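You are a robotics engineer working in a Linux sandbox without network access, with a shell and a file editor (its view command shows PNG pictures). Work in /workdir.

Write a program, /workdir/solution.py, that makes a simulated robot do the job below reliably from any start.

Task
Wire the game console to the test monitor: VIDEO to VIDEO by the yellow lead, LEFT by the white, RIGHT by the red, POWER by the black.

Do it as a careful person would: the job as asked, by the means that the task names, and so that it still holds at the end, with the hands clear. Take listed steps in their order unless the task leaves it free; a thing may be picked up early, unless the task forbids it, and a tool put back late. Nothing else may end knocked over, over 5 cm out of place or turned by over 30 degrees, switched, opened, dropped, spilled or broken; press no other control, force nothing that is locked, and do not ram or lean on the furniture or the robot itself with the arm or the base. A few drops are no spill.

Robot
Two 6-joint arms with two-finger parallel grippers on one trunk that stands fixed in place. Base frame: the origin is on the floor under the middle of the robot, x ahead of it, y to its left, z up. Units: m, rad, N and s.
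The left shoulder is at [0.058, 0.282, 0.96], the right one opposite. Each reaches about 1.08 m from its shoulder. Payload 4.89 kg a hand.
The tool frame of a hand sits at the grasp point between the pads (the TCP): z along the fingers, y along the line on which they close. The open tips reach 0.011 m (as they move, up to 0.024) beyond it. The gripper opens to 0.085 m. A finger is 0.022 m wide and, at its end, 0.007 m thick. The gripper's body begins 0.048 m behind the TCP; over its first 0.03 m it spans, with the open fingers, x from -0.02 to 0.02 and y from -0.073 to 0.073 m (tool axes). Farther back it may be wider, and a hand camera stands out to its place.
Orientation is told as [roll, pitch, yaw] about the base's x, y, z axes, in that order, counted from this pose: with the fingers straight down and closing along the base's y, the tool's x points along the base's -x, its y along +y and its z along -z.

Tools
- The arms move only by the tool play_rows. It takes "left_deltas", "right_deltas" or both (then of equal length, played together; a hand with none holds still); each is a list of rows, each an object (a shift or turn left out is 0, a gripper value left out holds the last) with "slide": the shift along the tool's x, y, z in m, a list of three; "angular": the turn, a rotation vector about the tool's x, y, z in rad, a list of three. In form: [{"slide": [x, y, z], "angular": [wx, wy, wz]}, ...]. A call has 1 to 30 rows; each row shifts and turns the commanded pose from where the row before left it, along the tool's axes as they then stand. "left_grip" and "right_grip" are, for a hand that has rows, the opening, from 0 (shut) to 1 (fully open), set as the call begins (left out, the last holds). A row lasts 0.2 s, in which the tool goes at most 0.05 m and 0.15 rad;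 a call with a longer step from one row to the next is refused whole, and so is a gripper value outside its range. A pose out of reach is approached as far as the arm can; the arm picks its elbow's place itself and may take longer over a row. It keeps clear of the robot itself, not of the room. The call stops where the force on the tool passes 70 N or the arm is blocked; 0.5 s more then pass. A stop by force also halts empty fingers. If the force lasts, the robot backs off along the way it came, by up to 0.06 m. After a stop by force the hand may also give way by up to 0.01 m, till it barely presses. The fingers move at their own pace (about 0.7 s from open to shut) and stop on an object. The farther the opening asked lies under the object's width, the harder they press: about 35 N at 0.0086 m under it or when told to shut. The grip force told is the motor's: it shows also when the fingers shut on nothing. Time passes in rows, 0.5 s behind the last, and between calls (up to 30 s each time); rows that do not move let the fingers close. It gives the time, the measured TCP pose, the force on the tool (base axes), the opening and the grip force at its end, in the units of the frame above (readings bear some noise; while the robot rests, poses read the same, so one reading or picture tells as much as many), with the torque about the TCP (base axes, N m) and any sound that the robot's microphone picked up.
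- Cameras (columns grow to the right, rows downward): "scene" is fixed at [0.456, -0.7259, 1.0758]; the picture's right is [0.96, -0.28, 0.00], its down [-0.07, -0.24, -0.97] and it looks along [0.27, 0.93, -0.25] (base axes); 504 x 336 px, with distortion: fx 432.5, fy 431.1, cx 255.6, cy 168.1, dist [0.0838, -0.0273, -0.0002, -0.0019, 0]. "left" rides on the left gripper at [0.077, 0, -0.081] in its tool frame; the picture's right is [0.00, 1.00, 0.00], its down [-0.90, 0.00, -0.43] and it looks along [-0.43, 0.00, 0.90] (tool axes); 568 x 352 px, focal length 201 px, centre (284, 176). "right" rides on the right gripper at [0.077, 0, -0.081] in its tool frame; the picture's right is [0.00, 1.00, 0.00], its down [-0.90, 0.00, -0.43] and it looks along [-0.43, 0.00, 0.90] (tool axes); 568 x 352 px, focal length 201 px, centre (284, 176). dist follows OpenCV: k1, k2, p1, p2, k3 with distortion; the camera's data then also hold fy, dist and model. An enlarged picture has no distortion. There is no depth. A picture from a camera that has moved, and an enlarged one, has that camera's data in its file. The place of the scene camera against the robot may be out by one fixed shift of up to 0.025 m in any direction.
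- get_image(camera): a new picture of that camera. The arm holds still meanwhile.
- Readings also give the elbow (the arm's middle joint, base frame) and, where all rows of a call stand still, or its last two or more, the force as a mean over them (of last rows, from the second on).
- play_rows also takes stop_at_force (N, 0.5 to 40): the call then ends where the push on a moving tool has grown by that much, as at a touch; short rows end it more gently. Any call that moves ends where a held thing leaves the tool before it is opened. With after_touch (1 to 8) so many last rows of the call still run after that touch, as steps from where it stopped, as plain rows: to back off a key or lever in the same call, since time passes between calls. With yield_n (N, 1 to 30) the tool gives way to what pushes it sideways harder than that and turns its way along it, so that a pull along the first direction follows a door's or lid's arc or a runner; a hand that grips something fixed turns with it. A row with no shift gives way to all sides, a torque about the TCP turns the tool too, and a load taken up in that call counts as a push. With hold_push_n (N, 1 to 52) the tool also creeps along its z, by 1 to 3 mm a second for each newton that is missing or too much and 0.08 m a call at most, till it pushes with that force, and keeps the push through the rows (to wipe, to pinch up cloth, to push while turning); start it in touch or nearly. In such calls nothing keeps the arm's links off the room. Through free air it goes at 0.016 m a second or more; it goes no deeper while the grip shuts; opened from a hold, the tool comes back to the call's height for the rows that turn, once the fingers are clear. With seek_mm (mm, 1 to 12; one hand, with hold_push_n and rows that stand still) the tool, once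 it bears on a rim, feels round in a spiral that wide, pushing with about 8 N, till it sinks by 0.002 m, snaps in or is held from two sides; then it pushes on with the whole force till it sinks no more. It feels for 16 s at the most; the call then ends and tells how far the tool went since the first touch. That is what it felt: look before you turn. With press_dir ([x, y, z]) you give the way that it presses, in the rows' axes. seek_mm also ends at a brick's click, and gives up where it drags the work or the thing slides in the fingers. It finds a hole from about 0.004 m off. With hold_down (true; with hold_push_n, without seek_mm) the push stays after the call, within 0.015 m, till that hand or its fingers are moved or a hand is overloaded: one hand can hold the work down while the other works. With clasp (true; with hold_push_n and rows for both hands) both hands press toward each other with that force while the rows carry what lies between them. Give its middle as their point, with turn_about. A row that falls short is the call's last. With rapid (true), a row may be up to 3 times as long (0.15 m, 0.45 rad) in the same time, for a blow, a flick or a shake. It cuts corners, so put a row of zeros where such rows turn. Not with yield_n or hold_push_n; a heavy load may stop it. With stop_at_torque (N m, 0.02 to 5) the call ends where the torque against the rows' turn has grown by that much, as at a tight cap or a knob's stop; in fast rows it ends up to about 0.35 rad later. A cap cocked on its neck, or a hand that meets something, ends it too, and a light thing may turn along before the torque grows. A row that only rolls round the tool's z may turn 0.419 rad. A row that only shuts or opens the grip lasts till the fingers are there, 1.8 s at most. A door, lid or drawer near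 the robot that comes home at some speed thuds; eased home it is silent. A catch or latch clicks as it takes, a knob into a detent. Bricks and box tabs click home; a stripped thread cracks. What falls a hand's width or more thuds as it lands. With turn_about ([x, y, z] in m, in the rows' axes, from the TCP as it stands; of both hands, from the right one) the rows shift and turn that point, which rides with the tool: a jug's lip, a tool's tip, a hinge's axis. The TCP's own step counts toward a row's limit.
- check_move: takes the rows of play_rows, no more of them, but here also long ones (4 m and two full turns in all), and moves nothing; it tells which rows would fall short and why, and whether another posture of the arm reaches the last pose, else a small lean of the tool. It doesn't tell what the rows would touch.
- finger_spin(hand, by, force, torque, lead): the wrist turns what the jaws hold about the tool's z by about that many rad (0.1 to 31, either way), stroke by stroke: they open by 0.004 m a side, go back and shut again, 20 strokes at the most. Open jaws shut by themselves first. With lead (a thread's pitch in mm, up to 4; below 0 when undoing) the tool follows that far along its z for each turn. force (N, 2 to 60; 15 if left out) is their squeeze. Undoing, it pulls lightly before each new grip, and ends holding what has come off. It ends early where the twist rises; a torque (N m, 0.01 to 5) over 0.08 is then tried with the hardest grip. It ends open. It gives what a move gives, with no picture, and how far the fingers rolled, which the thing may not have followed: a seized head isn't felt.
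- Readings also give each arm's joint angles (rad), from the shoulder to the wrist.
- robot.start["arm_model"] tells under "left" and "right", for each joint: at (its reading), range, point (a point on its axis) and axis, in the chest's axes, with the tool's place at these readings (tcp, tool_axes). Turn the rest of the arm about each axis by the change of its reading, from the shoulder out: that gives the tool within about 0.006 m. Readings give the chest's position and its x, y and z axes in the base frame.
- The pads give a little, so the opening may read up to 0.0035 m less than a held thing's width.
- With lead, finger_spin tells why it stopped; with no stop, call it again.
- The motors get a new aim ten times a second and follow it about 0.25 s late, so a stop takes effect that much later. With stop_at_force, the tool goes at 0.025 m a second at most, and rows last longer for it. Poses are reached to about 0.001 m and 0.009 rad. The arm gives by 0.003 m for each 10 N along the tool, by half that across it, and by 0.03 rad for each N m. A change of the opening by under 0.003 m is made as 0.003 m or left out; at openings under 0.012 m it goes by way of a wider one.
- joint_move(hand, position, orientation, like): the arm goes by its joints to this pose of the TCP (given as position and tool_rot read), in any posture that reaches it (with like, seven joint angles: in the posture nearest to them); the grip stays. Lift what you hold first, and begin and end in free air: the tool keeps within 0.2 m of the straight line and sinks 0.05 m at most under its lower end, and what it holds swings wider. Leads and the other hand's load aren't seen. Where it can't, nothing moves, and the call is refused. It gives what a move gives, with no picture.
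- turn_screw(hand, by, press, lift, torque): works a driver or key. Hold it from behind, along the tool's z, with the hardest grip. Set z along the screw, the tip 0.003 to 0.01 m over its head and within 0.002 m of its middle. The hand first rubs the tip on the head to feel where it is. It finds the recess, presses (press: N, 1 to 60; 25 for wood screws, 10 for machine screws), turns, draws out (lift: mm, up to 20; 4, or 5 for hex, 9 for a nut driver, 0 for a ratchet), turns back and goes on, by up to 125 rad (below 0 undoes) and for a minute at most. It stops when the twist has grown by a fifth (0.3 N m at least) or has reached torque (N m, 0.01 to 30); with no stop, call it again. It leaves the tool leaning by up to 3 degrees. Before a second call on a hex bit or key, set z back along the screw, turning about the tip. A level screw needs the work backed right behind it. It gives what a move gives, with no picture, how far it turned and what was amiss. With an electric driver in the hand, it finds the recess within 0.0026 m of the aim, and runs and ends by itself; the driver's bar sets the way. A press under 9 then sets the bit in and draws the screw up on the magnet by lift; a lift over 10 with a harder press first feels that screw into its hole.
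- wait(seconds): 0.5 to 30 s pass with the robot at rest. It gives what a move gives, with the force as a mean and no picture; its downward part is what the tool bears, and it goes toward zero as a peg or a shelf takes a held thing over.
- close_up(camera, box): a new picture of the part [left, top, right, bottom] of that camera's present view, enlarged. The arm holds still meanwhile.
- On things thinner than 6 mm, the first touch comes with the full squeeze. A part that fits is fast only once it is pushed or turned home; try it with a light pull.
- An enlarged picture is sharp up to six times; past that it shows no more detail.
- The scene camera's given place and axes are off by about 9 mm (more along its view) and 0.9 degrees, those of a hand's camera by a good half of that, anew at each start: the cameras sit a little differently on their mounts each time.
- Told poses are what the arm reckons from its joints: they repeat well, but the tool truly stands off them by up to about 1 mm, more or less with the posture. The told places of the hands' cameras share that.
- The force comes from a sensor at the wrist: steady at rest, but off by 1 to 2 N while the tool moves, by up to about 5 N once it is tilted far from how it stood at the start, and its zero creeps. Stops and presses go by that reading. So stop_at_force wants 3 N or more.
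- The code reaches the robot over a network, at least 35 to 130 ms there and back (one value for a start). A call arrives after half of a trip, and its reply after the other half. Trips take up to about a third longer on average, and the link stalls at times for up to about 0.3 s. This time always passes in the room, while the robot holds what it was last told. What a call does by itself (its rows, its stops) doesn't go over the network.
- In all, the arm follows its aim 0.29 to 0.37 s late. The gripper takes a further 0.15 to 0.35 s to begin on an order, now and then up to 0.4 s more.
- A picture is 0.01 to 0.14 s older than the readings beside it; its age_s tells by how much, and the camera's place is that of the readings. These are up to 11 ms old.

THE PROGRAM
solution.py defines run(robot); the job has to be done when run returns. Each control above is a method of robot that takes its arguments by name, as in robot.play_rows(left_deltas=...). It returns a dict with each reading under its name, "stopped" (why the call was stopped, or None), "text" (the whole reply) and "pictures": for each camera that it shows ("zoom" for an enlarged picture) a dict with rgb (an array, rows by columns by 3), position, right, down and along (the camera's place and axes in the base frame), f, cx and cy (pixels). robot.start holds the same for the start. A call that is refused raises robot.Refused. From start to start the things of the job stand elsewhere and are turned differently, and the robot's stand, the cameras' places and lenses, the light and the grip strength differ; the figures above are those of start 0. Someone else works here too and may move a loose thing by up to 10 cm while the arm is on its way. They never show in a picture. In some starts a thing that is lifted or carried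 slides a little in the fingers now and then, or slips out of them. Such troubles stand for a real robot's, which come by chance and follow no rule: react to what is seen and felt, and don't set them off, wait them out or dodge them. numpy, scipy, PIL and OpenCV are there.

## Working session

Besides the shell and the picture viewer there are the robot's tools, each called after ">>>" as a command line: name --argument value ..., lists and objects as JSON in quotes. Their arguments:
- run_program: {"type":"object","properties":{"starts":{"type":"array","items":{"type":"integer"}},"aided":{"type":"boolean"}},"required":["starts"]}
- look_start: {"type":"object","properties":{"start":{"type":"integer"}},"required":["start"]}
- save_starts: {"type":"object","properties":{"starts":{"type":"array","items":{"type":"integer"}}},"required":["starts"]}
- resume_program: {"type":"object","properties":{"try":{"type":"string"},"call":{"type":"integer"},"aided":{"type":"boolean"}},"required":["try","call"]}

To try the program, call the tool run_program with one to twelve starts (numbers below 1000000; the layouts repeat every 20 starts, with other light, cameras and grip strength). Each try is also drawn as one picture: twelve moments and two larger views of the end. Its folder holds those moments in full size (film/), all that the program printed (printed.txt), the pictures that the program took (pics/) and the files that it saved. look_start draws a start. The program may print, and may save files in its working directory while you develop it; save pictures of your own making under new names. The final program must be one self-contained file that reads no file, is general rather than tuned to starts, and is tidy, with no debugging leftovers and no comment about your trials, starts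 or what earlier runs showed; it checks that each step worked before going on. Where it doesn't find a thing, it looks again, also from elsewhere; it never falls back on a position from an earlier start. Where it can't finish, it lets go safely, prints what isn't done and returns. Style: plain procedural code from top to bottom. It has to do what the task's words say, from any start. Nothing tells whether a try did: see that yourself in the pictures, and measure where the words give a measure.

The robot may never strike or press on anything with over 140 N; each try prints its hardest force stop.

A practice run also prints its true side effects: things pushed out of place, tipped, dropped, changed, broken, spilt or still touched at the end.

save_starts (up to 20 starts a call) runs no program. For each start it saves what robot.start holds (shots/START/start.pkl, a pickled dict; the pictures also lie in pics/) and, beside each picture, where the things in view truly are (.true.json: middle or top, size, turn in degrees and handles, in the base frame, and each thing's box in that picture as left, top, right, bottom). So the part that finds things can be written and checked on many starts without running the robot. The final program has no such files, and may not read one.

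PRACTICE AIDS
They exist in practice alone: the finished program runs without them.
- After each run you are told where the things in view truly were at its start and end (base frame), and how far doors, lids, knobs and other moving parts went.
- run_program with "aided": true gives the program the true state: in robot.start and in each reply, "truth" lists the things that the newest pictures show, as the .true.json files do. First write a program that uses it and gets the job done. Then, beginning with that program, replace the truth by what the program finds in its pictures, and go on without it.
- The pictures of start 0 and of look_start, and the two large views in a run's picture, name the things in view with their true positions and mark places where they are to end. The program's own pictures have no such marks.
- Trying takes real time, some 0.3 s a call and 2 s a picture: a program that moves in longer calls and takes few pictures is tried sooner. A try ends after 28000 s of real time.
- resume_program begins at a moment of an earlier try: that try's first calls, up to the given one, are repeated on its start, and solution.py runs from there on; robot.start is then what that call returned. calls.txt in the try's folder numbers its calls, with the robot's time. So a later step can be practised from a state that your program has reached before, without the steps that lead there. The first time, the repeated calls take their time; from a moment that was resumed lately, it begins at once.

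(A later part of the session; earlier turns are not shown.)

```bash
cd /workdir; wc -l dev/*.py; cat dev/a_motion.py
```

```text
  216 dev/a_motion.py
  208 dev/b_devices.py
   61 dev/base.py
  305 dev/c_leads.py
  263 dev/d_plan.py
   25 dev/e1.py
   31 dev/e2.py
   60 dev/e3.py
   62 dev/e4.py
   11 dev/e5.py
  228 dev/e_job.py
   42 dev/z_dev.py
 1512 total
"""Wire the game console to the test monitor with the four leads."""
from itertools import combinations

import cv2
import numpy as np
from scipy import ndimage
from scipy.optimize import least_squares
from scipy.spatial.transform import Rotation

HANDS = ("left", "right")
SIDE = {"left": 1.0, "right": -1.0}
OTHER = {"left": "right", "right": "left"}
UP = np.array([0.0, 0.0, 1.0])

# The gripper. "Tip" is the point between the ends of the nearly shut fingers.
TIP = 0.0235
FULL_OPENING = 0.085
LEAN = 0.45
IMAGE_SIZE = np.array([568.0, 352.0])

# The devices: ring colours and their places along the panel, to the left as one faces it.
SOCKETS = {
    "console": {"black": 0.066, "yellow": 0.022, "white": -0.022, "red": -0.066},
    "monitor": {"black": 0.088, "white": 0.044, "yellow": 0.0, "red": -0.044, "green": -0.088},
}
DEVICE_SIZE = {"console": (0.13, 0.21, 0.064), "monitor": (0.13, 0.23, 0.215)}
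SOCKET_HEIGHT = 0.034
RING_RADIUS = 0.009

# What the program knows at present; filled from readings and pictures only.
readings = {}
world = {}
random = np.random.default_rng(0)


# ---------------------------------------------------------------- geometry

def unit(v):
    return v / np.maximum(np.linalg.norm(v, axis=-1, keepdims=True), 1e-9)


def heading(yaw):
    return np.array([np.cos(yaw), np.sin(yaw), 0.0])


def wrap(angle):
    return (angle + np.pi) % (2 * np.pi) - np.pi


def tool_axes(yaw=0.0, lean=LEAN, roll=0.0):
    """Tool axes with the fingers leaning forward along the heading `yaw`."""
    return Rotation.from_euler("xyz", [roll, -lean, yaw]).as_matrix() @ np.diag([-1.0, 1.0, -1.0])


# ---------------------------------------------------------------- moving

def note(reply):
    readings.update({k: v for k, v in reply.items() if k.startswith(HANDS)})
    if "heard:" in reply["text"]:
        world["sounds"] += " " + " ".join(s for s in reply["text"].splitlines() if "heard:" in s)
    return reply


def tip_pose(hand):
    roll, pitch, yaw = readings[hand + "_tool_rot"]
    axes = tool_axes(yaw, -pitch, roll)
    return np.array(readings[hand + "_position"]) + TIP * axes[:, 2], axes


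def force(hand):
    return np.array(readings[hand + "_contact_force"])


def rows_through(hand, poses, step):
    """Rows that take the tip from where it is through `poses`, in straight lines."""
    rows = []
    tip, axes = tip_pose(hand)
    for goal, goal_axes in poses:
        turn = Rotation.from_matrix(axes.T @ goal_axes).as_rotvec()
        count = max(1, int(np.ceil(max(np.linalg.norm(goal - tip) / step, np.linalg.norm(turn) / 0.14))))
        shift = (goal - tip) / count
        for _ in range(count):
            turned = axes @ Rotation.from_rotvec(turn / count).as_matrix()
            slide = axes.T @ (shift - TIP * (turned[:, 2] - axes[:, 2]))
            rows.append({"slide": slide.tolist(), "angular": (turn / count).tolist()})
            tip, axes = tip + shift, turned
    return rows


def play(robot, rows, openings=None, **options):
    """Play rows for one or both hands; return why the robot stopped early, or None."""
    length = max(len(r) for r in rows.values())
    for first in range(0, length, 30):
        arguments = dict(options)
        for hand, own in rows.items():
            arguments[hand + "_deltas"] = (own + [{}] * (length - len(own)))[first:first + 30]
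            if openings and hand in openings:
                arguments[hand + "_grip"] = min(1.0, openings[hand] / FULL_OPENING)
        stopped = note(robot.play_rows(**arguments))["stopped"]
        if stopped:
            return stopped
    return None


def move(robot, hand, poses, opening=None, step=0.045, settle=0, **options):
    rows = rows_through(hand, poses, step) + [{}] * settle
    return play(robot, {hand: rows}, None if opening is None else {hand: opening}, **options)


def move_both(robot, poses, openings=None, settle=0):
    rows = {hand: rows_through(hand, own, 0.045) + [{}] * settle for hand, own in poses.items()}
    return play(robot, rows, openings)


def set_opening(robot, hand, opening):
    play(robot, {hand: [{}] * 3}, {hand: opening})


def can_reach(hand, tip, axes):
    """Whether the arm takes this pose with some bend left in its elbow."""
    model = world["arms"][hand]
    low, high = np.array(model["range"]).T
    low[3] = max(low[3], 0.22)
    goal = tip - TIP * axes[:, 2] - world["chest"]
    angles = np.array(model["at"])
    for _ in range(40):
        turn, shift, lines = np.eye(3), np.zeros(3), []
        changes = Rotation.from_rotvec(np.array(model["axis"]) * (angles - model["at"])[:, None]).as_matrix()
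        for axis, point, change in zip(np.array(model["axis"]), np.array(model["point"]), changes):
            lines.append((turn @ axis, turn @ point + shift))
            shift, turn = shift + turn @ (point - change @ point), turn @ change
        tcp = turn @ model["tcp"] + shift
        twist = Rotation.from_matrix(axes @ np.array(model["tool_axes"]) @ turn.T).as_rotvec()
        error = np.concatenate([goal - tcp, twist])
        if np.abs(error).max() < 1e-3:
            return True
        directions, points = np.array(lines).transpose(1, 0, 2)
        jacobian = np.hstack([np.cross(directions, tcp - points), directions]).T
        change = jacobian.T @ np.linalg.solve(jacobian @ jacobian.T + 1e-3 * np.eye(6), error)
        angles = np.clip(angles + change * min(1.0, 0.4 / np.abs(change).max()), low, high)
    return False


# ---------------------------------------------------------------- cameras

def mounted(view, mount):
    """The view with its camera's told place corrected by the mount's shift and turn."""
    told = view["told_axes"]
    return dict(view, position=view["told_position"] + told @ mount[:3],
                axes=told @ Rotation.from_rotvec(mount[3:]).as_matrix())


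def take_view(robot, hand, centre=None, zoom=1.0):
    """A picture of the hand's camera, enlarged about the pixel `centre` if `zoom` is over 1."""
    if zoom > 1:
        half = IMAGE_SIZE / zoom / 2
        centre = np.clip(centre, half, IMAGE_SIZE - half)
        reply = robot.close_up(camera=hand, box=np.concatenate([centre - half, centre + half]).tolist())
        picture = note(reply)["pictures"]["zoom"]
    else:
        picture = note(robot.get_image(camera=hand))["pictures"][hand]
    view = {"hand": hand, "rgb": np.asarray(picture["rgb"], np.float32), "f": picture["f"],
            "centre": np.array([picture["cx"], picture["cy"]]) - 0.5,
            "told_position": np.array(picture["position"]),
            "told_axes": np.stack([picture[k] for k in ("right", "down", "along")], 1),
            "tool": tip_pose(hand), "opening": readings[hand + "_opening"]}
    return mounted(view, world["mounts"][hand])


def look_at(robot, hand, point, zoom):
    """An enlarged picture with `point` in its middle."""
    tip, axes = tip_pose(hand)
    camera = world["cameras"][hand]
    place = mounted({"told_position": tip + axes @ camera["position"], "told_axes": axes @ camera["axes"],
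                     "f": camera["f"], "centre": IMAGE_SIZE / 2}, world["mounts"][hand])
    return take_view(robot, hand, project(place, point), zoom)


def project(view, points):
    local = (points - view["position"]) @ view["axes"]
    return view["centre"] + view["f"] * local[..., :2] / np.maximum(local[..., 2:], 1e-3)


def ray(view, pixel):
    return view["axes"] @ np.append((pixel - view["centre"]) / view["f"], 1.0)


def on_level(view, pixel, z):
    direction = ray(view, pixel)
    return view["position"] + direction * (z - view["position"][2]) / direction[2]


def sample(view, image, points, outside=0.0):
    """Values of `image`, which belongs to the view, where these points of the room show."""
    pixels = project(view, points).astype(np.float32)
    flat = pixels.reshape(-1, pixels.shape[-2], 2)
    values = cv2.remap(image, flat[..., 0], flat[..., 1], cv2.INTER_LINEAR,
                       borderMode=cv2.BORDER_CONSTANT, borderValue=(outside,) * 4)
    return values.reshape(pixels.shape[:-1] + image.shape[2:])


def begin(robot):
    """Start from the first readings alone."""
    readings.clear()
    world.clear()
    world.update(sounds="", arms=robot.start["arm_model"], chest=np.array(robot.start["chest position"]),
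                 mounts={hand: np.zeros(6) for hand in HANDS}, cameras={}, devices={})
    note(robot.start)
    for hand in HANDS:
        picture = robot.start["pictures"][hand]
        tip, axes = tip_pose(hand)
        world["cameras"][hand] = {
            "f": picture["f"], "position": axes.T @ (np.array(picture["position"]) - tip),
            "axes": axes.T @ np.stack([picture[k] for k in ("right", "down", "along")], 1)}
```

```bash
cd /workdir; cat dev/b_devices.py
```

```text
# ---------------------------------------------------------------- the devices

def socket_point(device, colour, place=None):
    """Middle of a socket. A device's place is x, y, z of its socket row's middle, and its heading."""
    place = world["devices"][device] if place is None else place
    return place[:3] + SOCKETS[device][colour] * heading(place[3] + np.pi / 2)


def panel_points(centre, yaw, across, upward):
    return centre + across[..., None] * heading(yaw + np.pi / 2) + upward[..., None] * UP


def ring_colour(rgb):
    r, g, b = rgb + 4.0
    if r > 1.7 * g and r > 1.7 * b:
        return "red"
    if min(r, g) > 1.6 * b:
        return "yellow"
    return "green" if g > 1.3 * r else "plain"


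def measure_ring(view, centre, yaw, reach=0.003):
    """The pixel at the middle of the free ring near `centre`, or None if it doesn't show whole."""
    angles = np.linspace(0, 2 * np.pi, 32, endpoint=False)
    spokes = np.stack([np.cos(angles), np.sin(angles)], 1)
    for span in (reach, 0.002, 0.002):
        radii = RING_RADIUS + np.arange(-span, span + 1e-6, 0.0001)
        profiles = sample(view, view["rgb"], panel_points(centre, yaw, spokes[:, :1] * radii, spokes[:, 1:] * radii)).max(2)
        drop = -ndimage.gaussian_filter1d(profiles, 4, axis=1, order=1, mode="nearest")
        edge = radii[drop.argmax(1)]
        good = (drop.max(1) > 0.4 * np.percentile(drop.max(1), 75)) & (profiles.min(1) > 0)
        design = np.column_stack([spokes, np.ones(32)])
        for limit in (0.002, 0.001, 0.0006):
            if good.sum() < 12:
                return None
            circle = np.linalg.lstsq(design[good], edge[good], rcond=None)[0]
            good &= np.abs(design @ circle - edge) < limit
        centre = panel_points(centre, yaw, circle[0], circle[1])
    contrast = np.median(profiles[:, :6]) / (np.median(profiles[:, -6:]) + 4.0)
    if good.sum() < 26 or contrast < 1.4 or abs(circle[2] - RING_RADIUS) > 0.0012:
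        return None
    return project(view, centre)


def coloured_blobs(view):
    """Middles of the red and the yellow patches of a picture."""
    r, g, b = cv2.split(cv2.GaussianBlur(view["rgb"], (0, 0), 0.8) + 6.0)
    blobs = {}
    for colour, mask in (("red", (r > 1.6 * g) & (r > 1.6 * b)), ("yellow", (g > 1.5 * b) & (r > g) & (r < 1.6 * g))):
        _, _, stats, middles = cv2.connectedComponentsWithStats(mask.astype(np.uint8))
        blobs[colour] = [m for m, s in zip(middles[1:], stats[1:]) if s[4] > 20 and s[2] < 2.5 * s[3] and s[3] < 2 * s[2]]
    return blobs


def search_device(view, device):
    """The device's place, from a red and a yellow patch with the other rings where they belong."""
    layout, blobs, best = SOCKETS[device], coloured_blobs(view), (0, None)
    for red in blobs["red"]:
        for yellow in blobs["yellow"]:
            rays = np.array([ray(view, red), ray(view, yellow)])
            if rays[:, 2].max() > -0.1:
                continue
            rays /= -rays[:, 2:]
            drop = (layout["yellow"] - layout["red"]) / max(np.linalg.norm(rays[1] - rays[0]), 1e-6)
            points = view["position"] + drop * rays
            along = unit(points[1] - points[0])
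            place = np.append(points[0] - layout["red"] * along, np.arctan2(-along[0], along[1]))
            if abs(place[3]) > 0.8 or not 0.05 < drop < 0.6:
                continue
            rings = {c: measure_ring(view, socket_point(device, c, place), place[3]) for c in layout}
            shades = {c: sample(view, view["rgb"], socket_point(device, c, place) + 0.006 * np.array([along, -along]))
                      .mean(0) for c in ("white", "black")}
            count = sum(pixel is not None for pixel in rings.values())
            white = ring_colour(shades["white"]) == "plain" and shades["white"].min() > 1.3 * shades["black"].min()
            if white and all(rings[c] is not None for c in ("red", "white", "yellow")) and count > best[0]:
                best = (count, place)
    return best[1]


def see_rings(view, reach=0.003):
    """(device, colour, pixel) of every free ring that shows whole."""
    found = [(device, colour, measure_ring(view, socket_point(device, colour), place[3], reach))
             for device, place in world["devices"].items() for colour in SOCKETS[device]]
    return [ring for ring in found if ring[2] is not None]


def find_devices(robot):
    """Look from further and further places until both socket rows are found."""
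    for x, y, z in ((0.45, 0.14, 0.98), (0.55, 0.14, 0.99), (0.40, 0.28, 0.95), (0.35, 0.14, 0.90)):
        move_both(robot, {h: [(np.array([x, SIDE[h] * y, z]), tool_axes(0, 0.7))] for h in HANDS},
                  {h: FULL_OPENING for h in HANDS})
        for column in (284, 170, 398):
            for hand, devices in (("left", ("console", "monitor")), ("right", ("monitor", "console"))):
                view = take_view(robot, hand, np.array([column, 140.0]), 2.2)
                for device in devices:
                    place = None if device in world["devices"] else search_device(view, device)
                    if place is not None:
                        world["devices"][device] = place
            if len(world["devices"]) == 2:
                return True
    return False


def see_seam(robot, hand):
    """(view, point, column): the dark seam between the shut fingers, where it truly is and where it shows."""
    tip, axes = tip_pose(hand)
    view = look_at(robot, hand, tip, 5.0)
    across, along = np.meshgrid(np.arange(-0.0055, 0.0056, 0.0001), np.linspace(-0.02, -0.004, 17))
    points = tip + np.stack([np.full_like(across, 0.011), across, along], -1) @ axes.T
    profile = ndimage.gaussian_filter1d(sample(view, view["rgb"], points).mean((0, 2)), 7, mode="nearest")
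    darkest = 15 + profile[15:-15].argmin()
    return view, points[8, 55], project(view, points[8, darkest])[0]


def adjust(views, seams=()):
    """Fit the cameras' mounts and the devices' places to these (view, rings) pairs and finger seams."""
    def unpack(x):
        mounts = dict(zip(HANDS, x[:12].reshape(2, 6)))
        return mounts, {device: np.insert(p, 2, x[18]) for device, p in zip(SOCKETS, x[12:18].reshape(2, 3))}

    def misfit(x):
        mounts, places = unpack(x)
        errors = [x[:12] / np.tile([0.01, 0.01, 0.01, 0.02, 0.02, 0.02], 2), (x[12:] - first[12:]) / 0.2]
        for view, rings in views:
            view = mounted(view, mounts[view["hand"]])
            errors += [(project(view, socket_point(d, c, places[d])) - pixel) * 300 / view["f"] for d, c, pixel in rings]
        for view, point, column in seams:
            errors.append((project(mounted(view, mounts[view["hand"]]), point)[:1] - column) * 1500 / view["f"])
        return np.concatenate(errors)

    first = np.concatenate([world["mounts"][h] for h in HANDS] + [world["devices"][d][[0, 1, 3]] for d in SOCKETS]
                           + [[np.mean([p[2] for p in world["devices"].values()])]])
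    fit = least_squares(misfit, first, loss="soft_l1", x_scale=0.01)
    world["mounts"], world["devices"] = unpack(fit.x)
    world["table"] = fit.x[18] - SOCKET_HEIGHT


def find_again(device, views):
    """Search the surroundings for a device that has been moved, by the colours of its rings or seated plugs."""
    place, layout = world["devices"][device], SOCKETS[device]
    middles = place[:3] + np.stack(np.broadcast_arrays(*np.ogrid[-0.12:0.12:0.004, -0.12:0.12:0.003], 0.0), -1)
    offsets = [layout["red"], layout["yellow"], layout["white"], layout["white"] - 0.022, layout["white"] + 0.022]
    images, best = [cv2.GaussianBlur(view["rgb"], (0, 0), view["f"] / 100) + 8.0 for view in views], (0.0, place)
    for yaw in place[3] + np.arange(-0.45, 0.46, 0.05):
        points = middles + np.outer(offsets, heading(yaw + np.pi / 2))[:, None, None]
        match = 0.0
        for view, image in zip(views, images):
            red, yellow, white, *beside = sample(view, image, points, 8.0)
            signs = [red[..., 0] / red[..., 1] - 1.2, yellow[..., 1] / yellow[..., 2] - 1.1,
                     white[..., 2] / np.maximum(*beside)[..., 1] - 1.1]
            match = match + np.prod(np.clip(signs, 0, 1), axis=0)
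        if match.max() > best[0]:
            best = (match.max(), np.append(middles.reshape(-1, 3)[match.argmax()], yaw))
    return best[1]


def follow_device(device, views):
    """Bring the device's place up to date from its free rings in these views. Return whether any was seen."""
    def rings_at(place, reach):
        found = [(view, colour, measure_ring(view, socket_point(device, colour, place), place[3], reach))
                 for view in views for colour in SOCKETS[device] if (colour, device) not in world["home"]]
        return [ring for ring in found if ring[2] is not None]

    def misfit(change):
        moved = place + np.insert(change, 2, 0.0)
        return np.concatenate([change / [0.02, 0.02, 0.05]] + [
            (project(view, socket_point(device, colour, moved)) - pixel) * 300 / view["f"] for view, colour, pixel in rings])

    place = world["devices"][device]
    rings = rings_at(place, 0.003)
    if not rings and any((colour, device) not in world["home"] for colour in SOCKETS[device]):
        place = find_again(device, views)
        rings = rings_at(place, 0.005)
    if rings:
        change = least_squares(misfit, np.zeros(3), loss="soft_l1", x_scale=0.01).x
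        world["devices"][device] = place + np.insert(change, 2, 0.0)
    return bool(rings)


def calibrate(robot):
    """Find how each hand's camera sits on its mount, by viewing the rings from six poses."""
    views = []
    nearest = dict(zip(HANDS, sorted(SOCKETS, key=lambda d: -world["devices"][d][1])))
    for back, aside, above, yaw, lean in ((0.15, 0.02, 0.09, 0.0, 0.5), (0.15, 0.06, 0.08, -0.6, 0.5),
                                          (0.15, 0.07, 0.08, 0.45, 0.5), (0.15, 0.02, 0.11, 0.0, 0.05),
                                          (0.15, 0.02, 0.10, 0.0, 0.85), (0.08, 0.0, 0.03, 0.0, LEAN)):
        poses = {}
        for hand in HANDS:
            place = world["devices"][nearest[hand]]
            poses[hand] = [(place[:3] + [-back, SIDE[hand] * aside, above], tool_axes(SIDE[hand] * yaw, lean))]
        move_both(robot, poses, settle=2)
        for hand in HANDS:
            device = nearest[hand]
            view = look_at(robot, hand, world["devices"][device][:3], 2.0)
            place = search_device(view, device)
            known = world["devices"][device]
            if place is not None and np.linalg.norm(place[:3] - known[:3]) < 0.04:
                rings = [(device, c, measure_ring(view, socket_point(device, c, place), place[3])) for c in SOCKETS[device]]
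                views.append((view, [ring for ring in rings if ring[2] is not None]))
            else:
                views.append((view, see_rings(view, 0.005)))
        adjust(views)
    play(robot, {hand: [{}] * 3 for hand in HANDS}, {hand: 0.0 for hand in HANDS})
    adjust([(view, see_rings(mounted(view, world["mounts"][view["hand"]]))) for view, _ in views],
           [see_seam(robot, hand) for hand in HANDS])
    return all(sum(len(rings) > 1 for view, rings in views if view["hand"] == hand) >= 4 for hand in HANDS)
```

```bash
cd /workdir; cat dev/c_leads.py
```

```text
# ---------------------------------------------------------------- the leads in pictures

COLOURS = ("yellow", "red", "black", "white")
PLUG_RADIUS = 0.006
NOSE = 0.014
TAIL = -0.022
PIN = {"yellow": (0.015, 0.0016), "red": (0.015, 0.0016), "white": (0.015, 0.0016), "black": (0.010, 0.00275)}
CORD_LENGTH = 0.38
CORD_RADIUS = 0.002
CORD_STEP = 0.005
CELL = 0.002
LEVELS = np.arange(0.002, 0.048, 0.003)


def box_corners(x, y, z):
    return np.array([[a, b, c] for a in x for b in y for c in z])


def gripper_boxes(opening):
    """Corners of boxes that hold the gripper, in tool axes from the tip."""
    end = -0.0125 * (opening / FULL_OPENING) ** 2.5
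    inner = opening / 2
    boxes = [box_corners((-0.02, 0.02), (-0.04, 0.04), (-0.13, -0.075)),
             box_corners((-0.056, 0.04), (-0.04, 0.04), (-0.2, -0.108)),
             box_corners((0.04, 0.1), (-0.025, 0.025), (-0.145, -0.108))]
    for side in (-1, 1):
        finger = box_corners((-0.011, 0.011), (side * inner, side * (inner + 0.0135)), (end - 0.04, end))
        knuckle = box_corners((-0.016, 0.016), (side * inner, side * (inner + 0.028)), (end - 0.037,))
        joint = box_corners((-0.02, 0.02), (0.0, side * (0.064 + 0.1 * opening)), (-0.085, -0.1))
        boxes += [finger, np.vstack([knuckle, joint])]
    return boxes


def filled(corners):
    """Points spread through the solid with these corners."""
    share = np.linspace(0, 1, 9)[:, None, None, None]
    return np.unique((share * corners[:, None] + (1 - share) * corners).reshape(-1, 3).round(4), axis=0)


def device_box(device):
    depth, width, height = DEVICE_SIZE[device]
    place = world["devices"][device]
    corners = box_corners((0, depth), (-width / 2, width / 2), (-SOCKET_HEIGHT, height - SOCKET_HEIGHT))
    return place[:3] + Rotation.from_euler("z", place[3]).apply(corners)


def hidden_pixels(view, margin):
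    """Where the picture shows the camera's own fingers or a device."""
    mask = np.zeros(view["rgb"].shape[:2], np.uint8)
    tip, axes = view["tool"]
    boxes = gripper_boxes(view["opening"])
    solids = [tip + box @ axes.T for box in boxes[:1] + boxes[3:]] + [device_box(d) for d in world["devices"]]
    for points in map(filled, solids):
        ahead = points[(points - view["position"]) @ view["axes"][:, 2] > 0.02]
        if len(ahead):
            cv2.fillConvexPoly(mask, cv2.convexHull(project(view, ahead).astype(np.int32)), 1)
    size = 2 * int(margin * view["f"]) + 1
    return cv2.dilate(mask, np.ones((size, size), np.uint8)) > 0


def add_colour_maps(view, margin=0.008):
    """Give the view, for each pixel, how much it looks like each lead (0 to 1) and whether it is of use."""
    rgb = cv2.GaussianBlur(view["rgb"], (0, 0), 0.7) + 5.0
    view["seen"] = (~hidden_pixels(view, margin)).astype(np.float32)
    shrink = min(1.0, 110.0 / view["f"])
    small = cv2.resize(view["rgb"], None, fx=shrink, fy=shrink, interpolation=cv2.INTER_AREA).astype(np.uint8)
    hidden = cv2.resize(view["seen"], small.shape[1::-1], interpolation=cv2.INTER_AREA) < 0.9
    if not hidden.all():
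        small[hidden] = np.median(small[~hidden], axis=0)
    ground = cv2.medianBlur(small, 21).astype(np.float32) + 5.0
    r, g, b = cv2.split(rgb)
    top, low = cv2.max(cv2.max(r, g), b), cv2.min(cv2.min(r, g), b)
    yellow = (np.minimum(r, g) - b) / top
    red = (r - np.maximum(g, b)) / top - 0.6 * np.maximum(yellow, 0)
    black = 1 - top / cv2.resize(ground.max(2), top.shape[::-1])
    white = np.log(low / cv2.resize(ground.min(2), top.shape[::-1]))
    scores = [(yellow - 0.22) / 0.22, (red - 0.2) / 0.25, (black - 0.35) / 0.25, (white - 0.03) / 0.12]
    maps = np.clip(np.dstack(scores), 0, 1)
    maps[..., 2] *= 1 - np.clip(2 * np.maximum(maps[..., 0], maps[..., 1]), 0, 1)
    view["maps"] = (maps * view["seen"][..., None]).astype(np.float32)
    view.update(zip(COLOURS, cv2.split(view["maps"])))
    return view


def bench_middle():
    """The point of the bench at the foot of the panels, midway between the devices."""
    middle = np.mean([place[:3] for place in world["devices"].values()], axis=0)
    return np.array([middle[0], middle[1], world["table"]])


def build_chart(views):
    """A chart from above: for each lead, how well the views agree on it in each cell, and at what height."""
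    origin = bench_middle() + [-0.40, -0.45, 0.0]
    shape = (205, 470)
    layers = []
    for height in LEVELS:
        total, weight = np.zeros((*shape, 4), np.float32), np.full(shape, 0.15, np.float32)
        for view in views:
            lens = np.array([[view["f"], 0, view["centre"][0]], [0, view["f"], view["centre"][1]], [0, 0, 1]])
            plane = np.column_stack([[0, CELL, 0], [CELL, 0, 0], origin + height * UP - view["position"]])
            warp = dict(M=lens @ view["axes"].T @ plane, dsize=shape[::-1], flags=cv2.INTER_LINEAR | cv2.WARP_INVERSE_MAP)
            total += cv2.warpPerspective(view["maps"], **warp)
            weight += cv2.warpPerspective(view["seen"], **warp)
        layers.append(total / np.maximum(weight, 2.0)[..., None])
    agreement = np.array(layers)
    best = agreement.max(0)
    heights = np.zeros_like(best)
    marked = best > 0.2
    near_best = np.maximum(agreement[:, marked] - 0.85 * best[marked], 0)
    heights[marked] = LEVELS @ near_best / near_best.sum(0)
    return {"origin": origin, "strength": best, "height": heights}


def chart_values(chart, layer, colour, points):
    cells = (points[..., :2] - chart["origin"][:2]) / CELL
    return ndimage.map_coordinates(chart[layer][..., COLOURS.index(colour)], np.moveaxis(cells, -1, 0), order=1)


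def plug_guesses(chart, colour, count):
    """Poses (x, y, z, yaw, pitch) where the chart shows something shaped like a plug's body with a cord behind it."""
    index = COLOURS.index(colour)
    own = chart["strength"][..., index]
    others = np.delete(chart["strength"], index, 2).max(2)
    evidence = np.clip(np.clip((own - 0.35) / 0.4, 0, 1) + 0.4 * np.clip((others - 0.6) / 0.3, 0, 1), 0, 1)
    x, y = np.mgrid[-18:19, -18:19] * CELL
    yaws = np.linspace(-np.pi, np.pi, 32, endpoint=False)
    kernels = []
    for yaw in yaws:
        along, across = x * np.cos(yaw) + y * np.sin(yaw), np.abs(y * np.cos(yaw) - x * np.sin(yaw))
        parts = [(1.0, (np.abs(along) < 0.012) & (across > 0.002) & (across < 0.0055)),
                 (0.3, (along < -0.015) & (along > -0.03) & (across < 0.0021)),
                 (-0.4, (along > 0.018) & (along < 0.034) & (across < 0.005)),
                 (-0.4, (along > -0.012) & (along < 0.02) & (across > 0.009) & (across < 0.013)),
                 (-0.2, (along < -0.02) & (along > -0.03) & (across > 0.0045) & (across < 0.009))]
        kernels.append(sum(weight * part / part.sum() for weight, part in parts).ravel())
    cells = np.argwhere(cv2.blur(own, (3, 3)) > 0.5)
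    patches = np.lib.stride_tricks.sliding_window_view(np.pad(evidence, 18), x.shape)[cells[:, 0], cells[:, 1]]
    scores = patches.reshape(len(cells), x.size) @ np.array(kernels, np.float32).T
    best, guesses = scores.max(1), []
    while len(guesses) < count and best.max(initial=0) > 0.45:
        k = best.argmax()
        point = chart["origin"] + np.append(cells[k], 0) * CELL
        point[2] += max(PLUG_RADIUS, chart["height"][(*cells[k], index)])
        guesses.append(np.append(point, [yaws[scores[k].argmax()], 0.0]))
        best[np.linalg.norm(cells - cells[k], axis=1) < 6.5] = 0
    return guesses


def plug_axis(pose):
    yaw, pitch = pose[..., 3], pose[..., 4]
    return np.stack([np.cos(yaw) * np.cos(pitch), np.sin(yaw) * np.cos(pitch), np.sin(pitch)], -1)


def plug_outline(view, poses):
    """Points on the outlines that plugs at these poses show to the view, with the way out of the outline."""
    centre, axis = poses[:, None, :3], plug_axis(poses)[:, None]
    sight = unit(centre - view["position"])
    side = unit(np.cross(axis, sight))
    forward = np.cross(sight, side)
    far = np.cross(side, axis)
    far = far * np.sign(np.sum(far * forward, -1, keepdims=True))
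    flank = np.array([(-0.009, 0.0062), (-0.005, 0.0062), (0.0, 0.0062), (0.005, 0.0062), (0.009, 0.0062),
                      (0.013, 0.0062), (-0.0175, 0.0036), (-0.02, 0.003), (-0.025, 0.002)])
    arc = np.array([-1.0, -0.6, -0.2, 0.2, 0.6, 1.0])[:, None]
    shoulder = np.array([-1.15, 1.15])[:, None]
    points = [centre + flank[:, :1] * axis + sign * flank[:, 1:] * side for sign in (-1, 1)]
    outward = [np.broadcast_to(sign * side, points[0].shape) for sign in (-1, 1)]
    points += [centre + NOSE * axis + 0.0062 * (np.sin(arc) * side + np.cos(arc) * far),
               centre - 0.0125 * axis + 0.0054 * (np.sin(shoulder) * side - np.cos(shoulder) * far)]
    outward += [unit(0.7 * np.sin(arc) * side + np.cos(arc) * forward), unit(np.sign(shoulder) * side - 0.7 * forward)]
    return np.concatenate(points, 1), np.concatenate(outward, 1)


def plug_scores(views, colour, poses, gap):
    """How well the colour ends just on the outline of a plug at each pose: 1 for a perfect match."""
    total, weight = np.zeros(len(poses)), np.zeros(len(poses))
    for view in views:
        own = view[colour]
        points, outward = plug_outline(view, poses)
        seen = sample(view, view["seen"], points)
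        step = sum(sample(view, own, points - k * gap * outward) - sample(view, own, points + k * gap * outward)
                   for k in (0.7, 1.5)) / 2
        total += (step * seen).sum(1)
        weight += seen.sum(1)
    return total / np.maximum(weight, 0.7 * points.shape[1] * min(2, len(views)))


def best_fit(score, start, spread, rounds=9, count=120):
    """Maximise score(candidates, coarseness) by sampling ever closer round the best candidates."""
    mean, shape = np.array(start, float), np.diag(np.square(spread))
    for k in range(rounds):
        candidates = random.multivariate_normal(mean, shape, count, method="eigh")
        candidates[0] = mean
        best = candidates[np.argsort(-score(candidates, 1 - k / (rounds - 1)))[:count // 8]]
        shape = 0.35 * shape + 0.65 * (best - mean).T @ (best - mean) / len(best)
        mean = best.mean(0)
    return mean, score(mean[None], 0.3)[0]


def fit_plug(views, colour, guess, spread):
    """The best pose near the guess for a plug on or over the bench, and its score."""
    def score(poses, coarse):
        sunk = world["table"] + PLUG_RADIUS - 0.001 - poses[:, 2] + NOSE * np.abs(np.sin(poses[:, 4]))
        return plug_scores(views, colour, poses, 0.0008 + 0.0014 * coarse) - 50 * np.maximum(sunk, 0)

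    near = [v for v in views if sample(v, v["seen"], guess[None, None, :3])[0, 0] > 0.5]
    return best_fit(score, guess, spread) if near and (views := near) else (guess, 0.0)


def trace_cord(chart, colour, start, end, length=CORD_LENGTH):
    """Points along the cord from the plug at pose `start` to the one at `end` (or None), and their mean strength."""
    step, width = CORD_STEP, 400
    count = int(round(length / step))
    places = (start[:3] + TAIL * plug_axis(start))[None, :2]
    yaws, costs, history = np.array([start[3] + np.pi]), np.zeros(1), []
    goal = None if end is None else (end[:3] + TAIL * plug_axis(end))[:2]
    turns = np.array([-0.6, -0.36, -0.2, -0.08, 0.0, 0.08, 0.2, 0.36, 0.6])
    finish = (np.inf, 0, 0)
    for k in range(count + 4):
        parents = np.repeat(np.arange(len(yaws)), len(turns))
        turn = np.tile(turns, len(yaws))
        yaws = yaws[parents] + turn
        places = places[parents] + step * np.column_stack([np.cos(yaws), np.sin(yaws)])
        strength = chart_values(chart, "strength", colour, places)
        costs = costs[parents] + (1 - np.minimum(strength / 0.85, 1)) + 3 * turn ** 2
        miss = np.zeros(len(costs)) if goal is None else np.linalg.norm(places - goal, axis=1)
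        order = np.argsort(costs + 150 * np.maximum(miss - (count + 3 - k) * step, 0))
        keys = np.round(np.column_stack([places[order] / 0.003, wrap(yaws[order]) / 0.25])) @ [1e6, 1e3, 1]
        kept = order[np.sort(np.unique(keys, return_index=True)[1])[:width]]
        places, yaws, costs = places[kept], yaws[kept], costs[kept]
        history.append((places, parents[kept]))
        if k >= count - (1 if goal is None else 10):
            closing = costs + 400 * miss[kept] + (0 if goal is None else 2 * wrap(yaws - end[3]) ** 2)
            finish = min(finish, (closing.min(), k, int(closing.argmin())))
    path, index = [], finish[2]
    for places, parents in history[finish[1]::-1]:
        path.append(places[index])
        index = parents[index]
    path = np.array(path[::-1])
    heights = ndimage.median_filter(chart_values(chart, "height", colour, path), 7, mode="nearest")
    strength = chart_values(chart, "strength", colour, path)
    return np.column_stack([path, world["table"] + heights]), strength.mean()


def find_lead(views, chart, colour, seated):
    """The lead's plugs by the device that they belong to and its cord from the monitor's end on, or None."""
    wanted, fits = 2 - len(seated), []
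    for guess in plug_guesses(chart, colour, 8) if wanted else []:
        known = list(seated.values()) + [pose for pose, score in fits if score > 0.65]
        apart = all(np.linalg.norm(guess[:3] - pose[:3]) > 0.02 for pose in known)
        if len(known) < 2 and apart and trace_cord(chart, colour, guess, None, 0.07)[1] > 0.4:
            fits.append(fit_plug(views, colour, guess, [0.002, 0.002, 0.003, 0.15, 0.12]))
    options = combinations([fit for fit in fits if fit[1] > 0.25], wanted)
    best = (0.0, None)
    for option in sorted(options, key=lambda option: -sum(score for _, score in option))[:6]:
        plugs = sorted((pose for pose, _ in option), key=lambda pose: pose[1])
        lead = dict(zip([device for device in ("monitor", "console") if device not in seated], plugs), **seated)
        lead["cord"], strength = trace_cord(chart, colour, lead["monitor"], lead["console"])
        merit = strength + min([score for _, score in option], default=1.0)
        if merit > max(best[0], 0.8) and np.linalg.norm(lead["monitor"][:3] - lead["console"][:3]) > 0.011:
            best = (merit, lead)
    return best[1]


def held_edges():
    """Edges that a held plug shows to its hand's camera: pairs of (along, aside, upward) points."""
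    def rim(along, apothem, corners):
        angles = np.pi / 8 + np.pi / 4 * np.array(corners)
        points = [(along, apothem * 1.082 * np.cos(a), apothem * 1.082 * np.sin(a)) for a in angles]
        return list(zip(points, points[1:]))

    edges = 2 * rim(NOSE, 0.006, range(4)) + rim(-0.0143, 0.0051, range(4)) + rim(-0.023, 0.003, range(4))
    edges += rim(TAIL, 0.0028, (4, 5)) + rim(TAIL, 0.0028, (6, 7))
    for side in (-1, 1):
        edges += [((-0.017, side * 0.0037, 0), (TAIL, side * 0.0026, 0)),
                  ((-0.006, side * 0.0025, 0.006), (0.012, side * 0.0025, 0.006))]
    return np.array(edges)


def plug_frame(lean):
    """The along, aside and upward directions, in tool axes, of a plug that is level when the tool leans so far."""
    c, s, zero = np.cos(lean), np.sin(lean), np.zeros_like(lean)
    return np.moveaxis(np.array([[-c, zero, s], [zero, zero + 1, zero], [-s, zero, -c]]), (0, 1), (-2, -1))


def fit_held(view, guess, slack):
    """How the plug sits in the fingers (along, aside, upward from the tip, and pitch), and how well that fits."""
    logs = np.log(view["rgb"] + 20.0)
    slopes = [[sigma / 8 * cv2.Sobel(cv2.GaussianBlur(logs, (0, 0), sigma), -1, *way) for way in ((1, 0), (0, 1))]
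              for sigma in (1.3, 3.0)]
    (tip, axes), edges, share = view["tool"], held_edges(), np.linspace(0.15, 0.85, 5)[:, None]

    def score(seats, coarse):
        local = (seats[:, :3] @ plug_frame(LEAN))[:, None, None] + edges @ plug_frame(LEAN - seats[:, 3])[:, None]
        ends = tip + local @ axes.T
        way = unit(np.diff(project(view, ends), axis=2)[:, :, 0])
        points = ends[:, :, :1] * (1 - share) + ends[:, :, 1:] * share
        dx, dy = (sample(view, slope, points).mean(2) for slope in slopes[coarse > 0.6])
        contrast = np.linalg.norm(dx * way[..., 1:] - dy * way[..., :1], axis=-1)
        return (contrast / (contrast + 0.05)).mean(1) - 0.01 * ((seats[:, 0] - guess[0]) / slack) ** 2

    fits = [best_fit(score, guess, np.array([slack / 2, 0.0005, 0.001, 0.04]) * k, 12, 300) for k in (1, 3)]
    return max(fits, key=lambda fit: fit[1])
```

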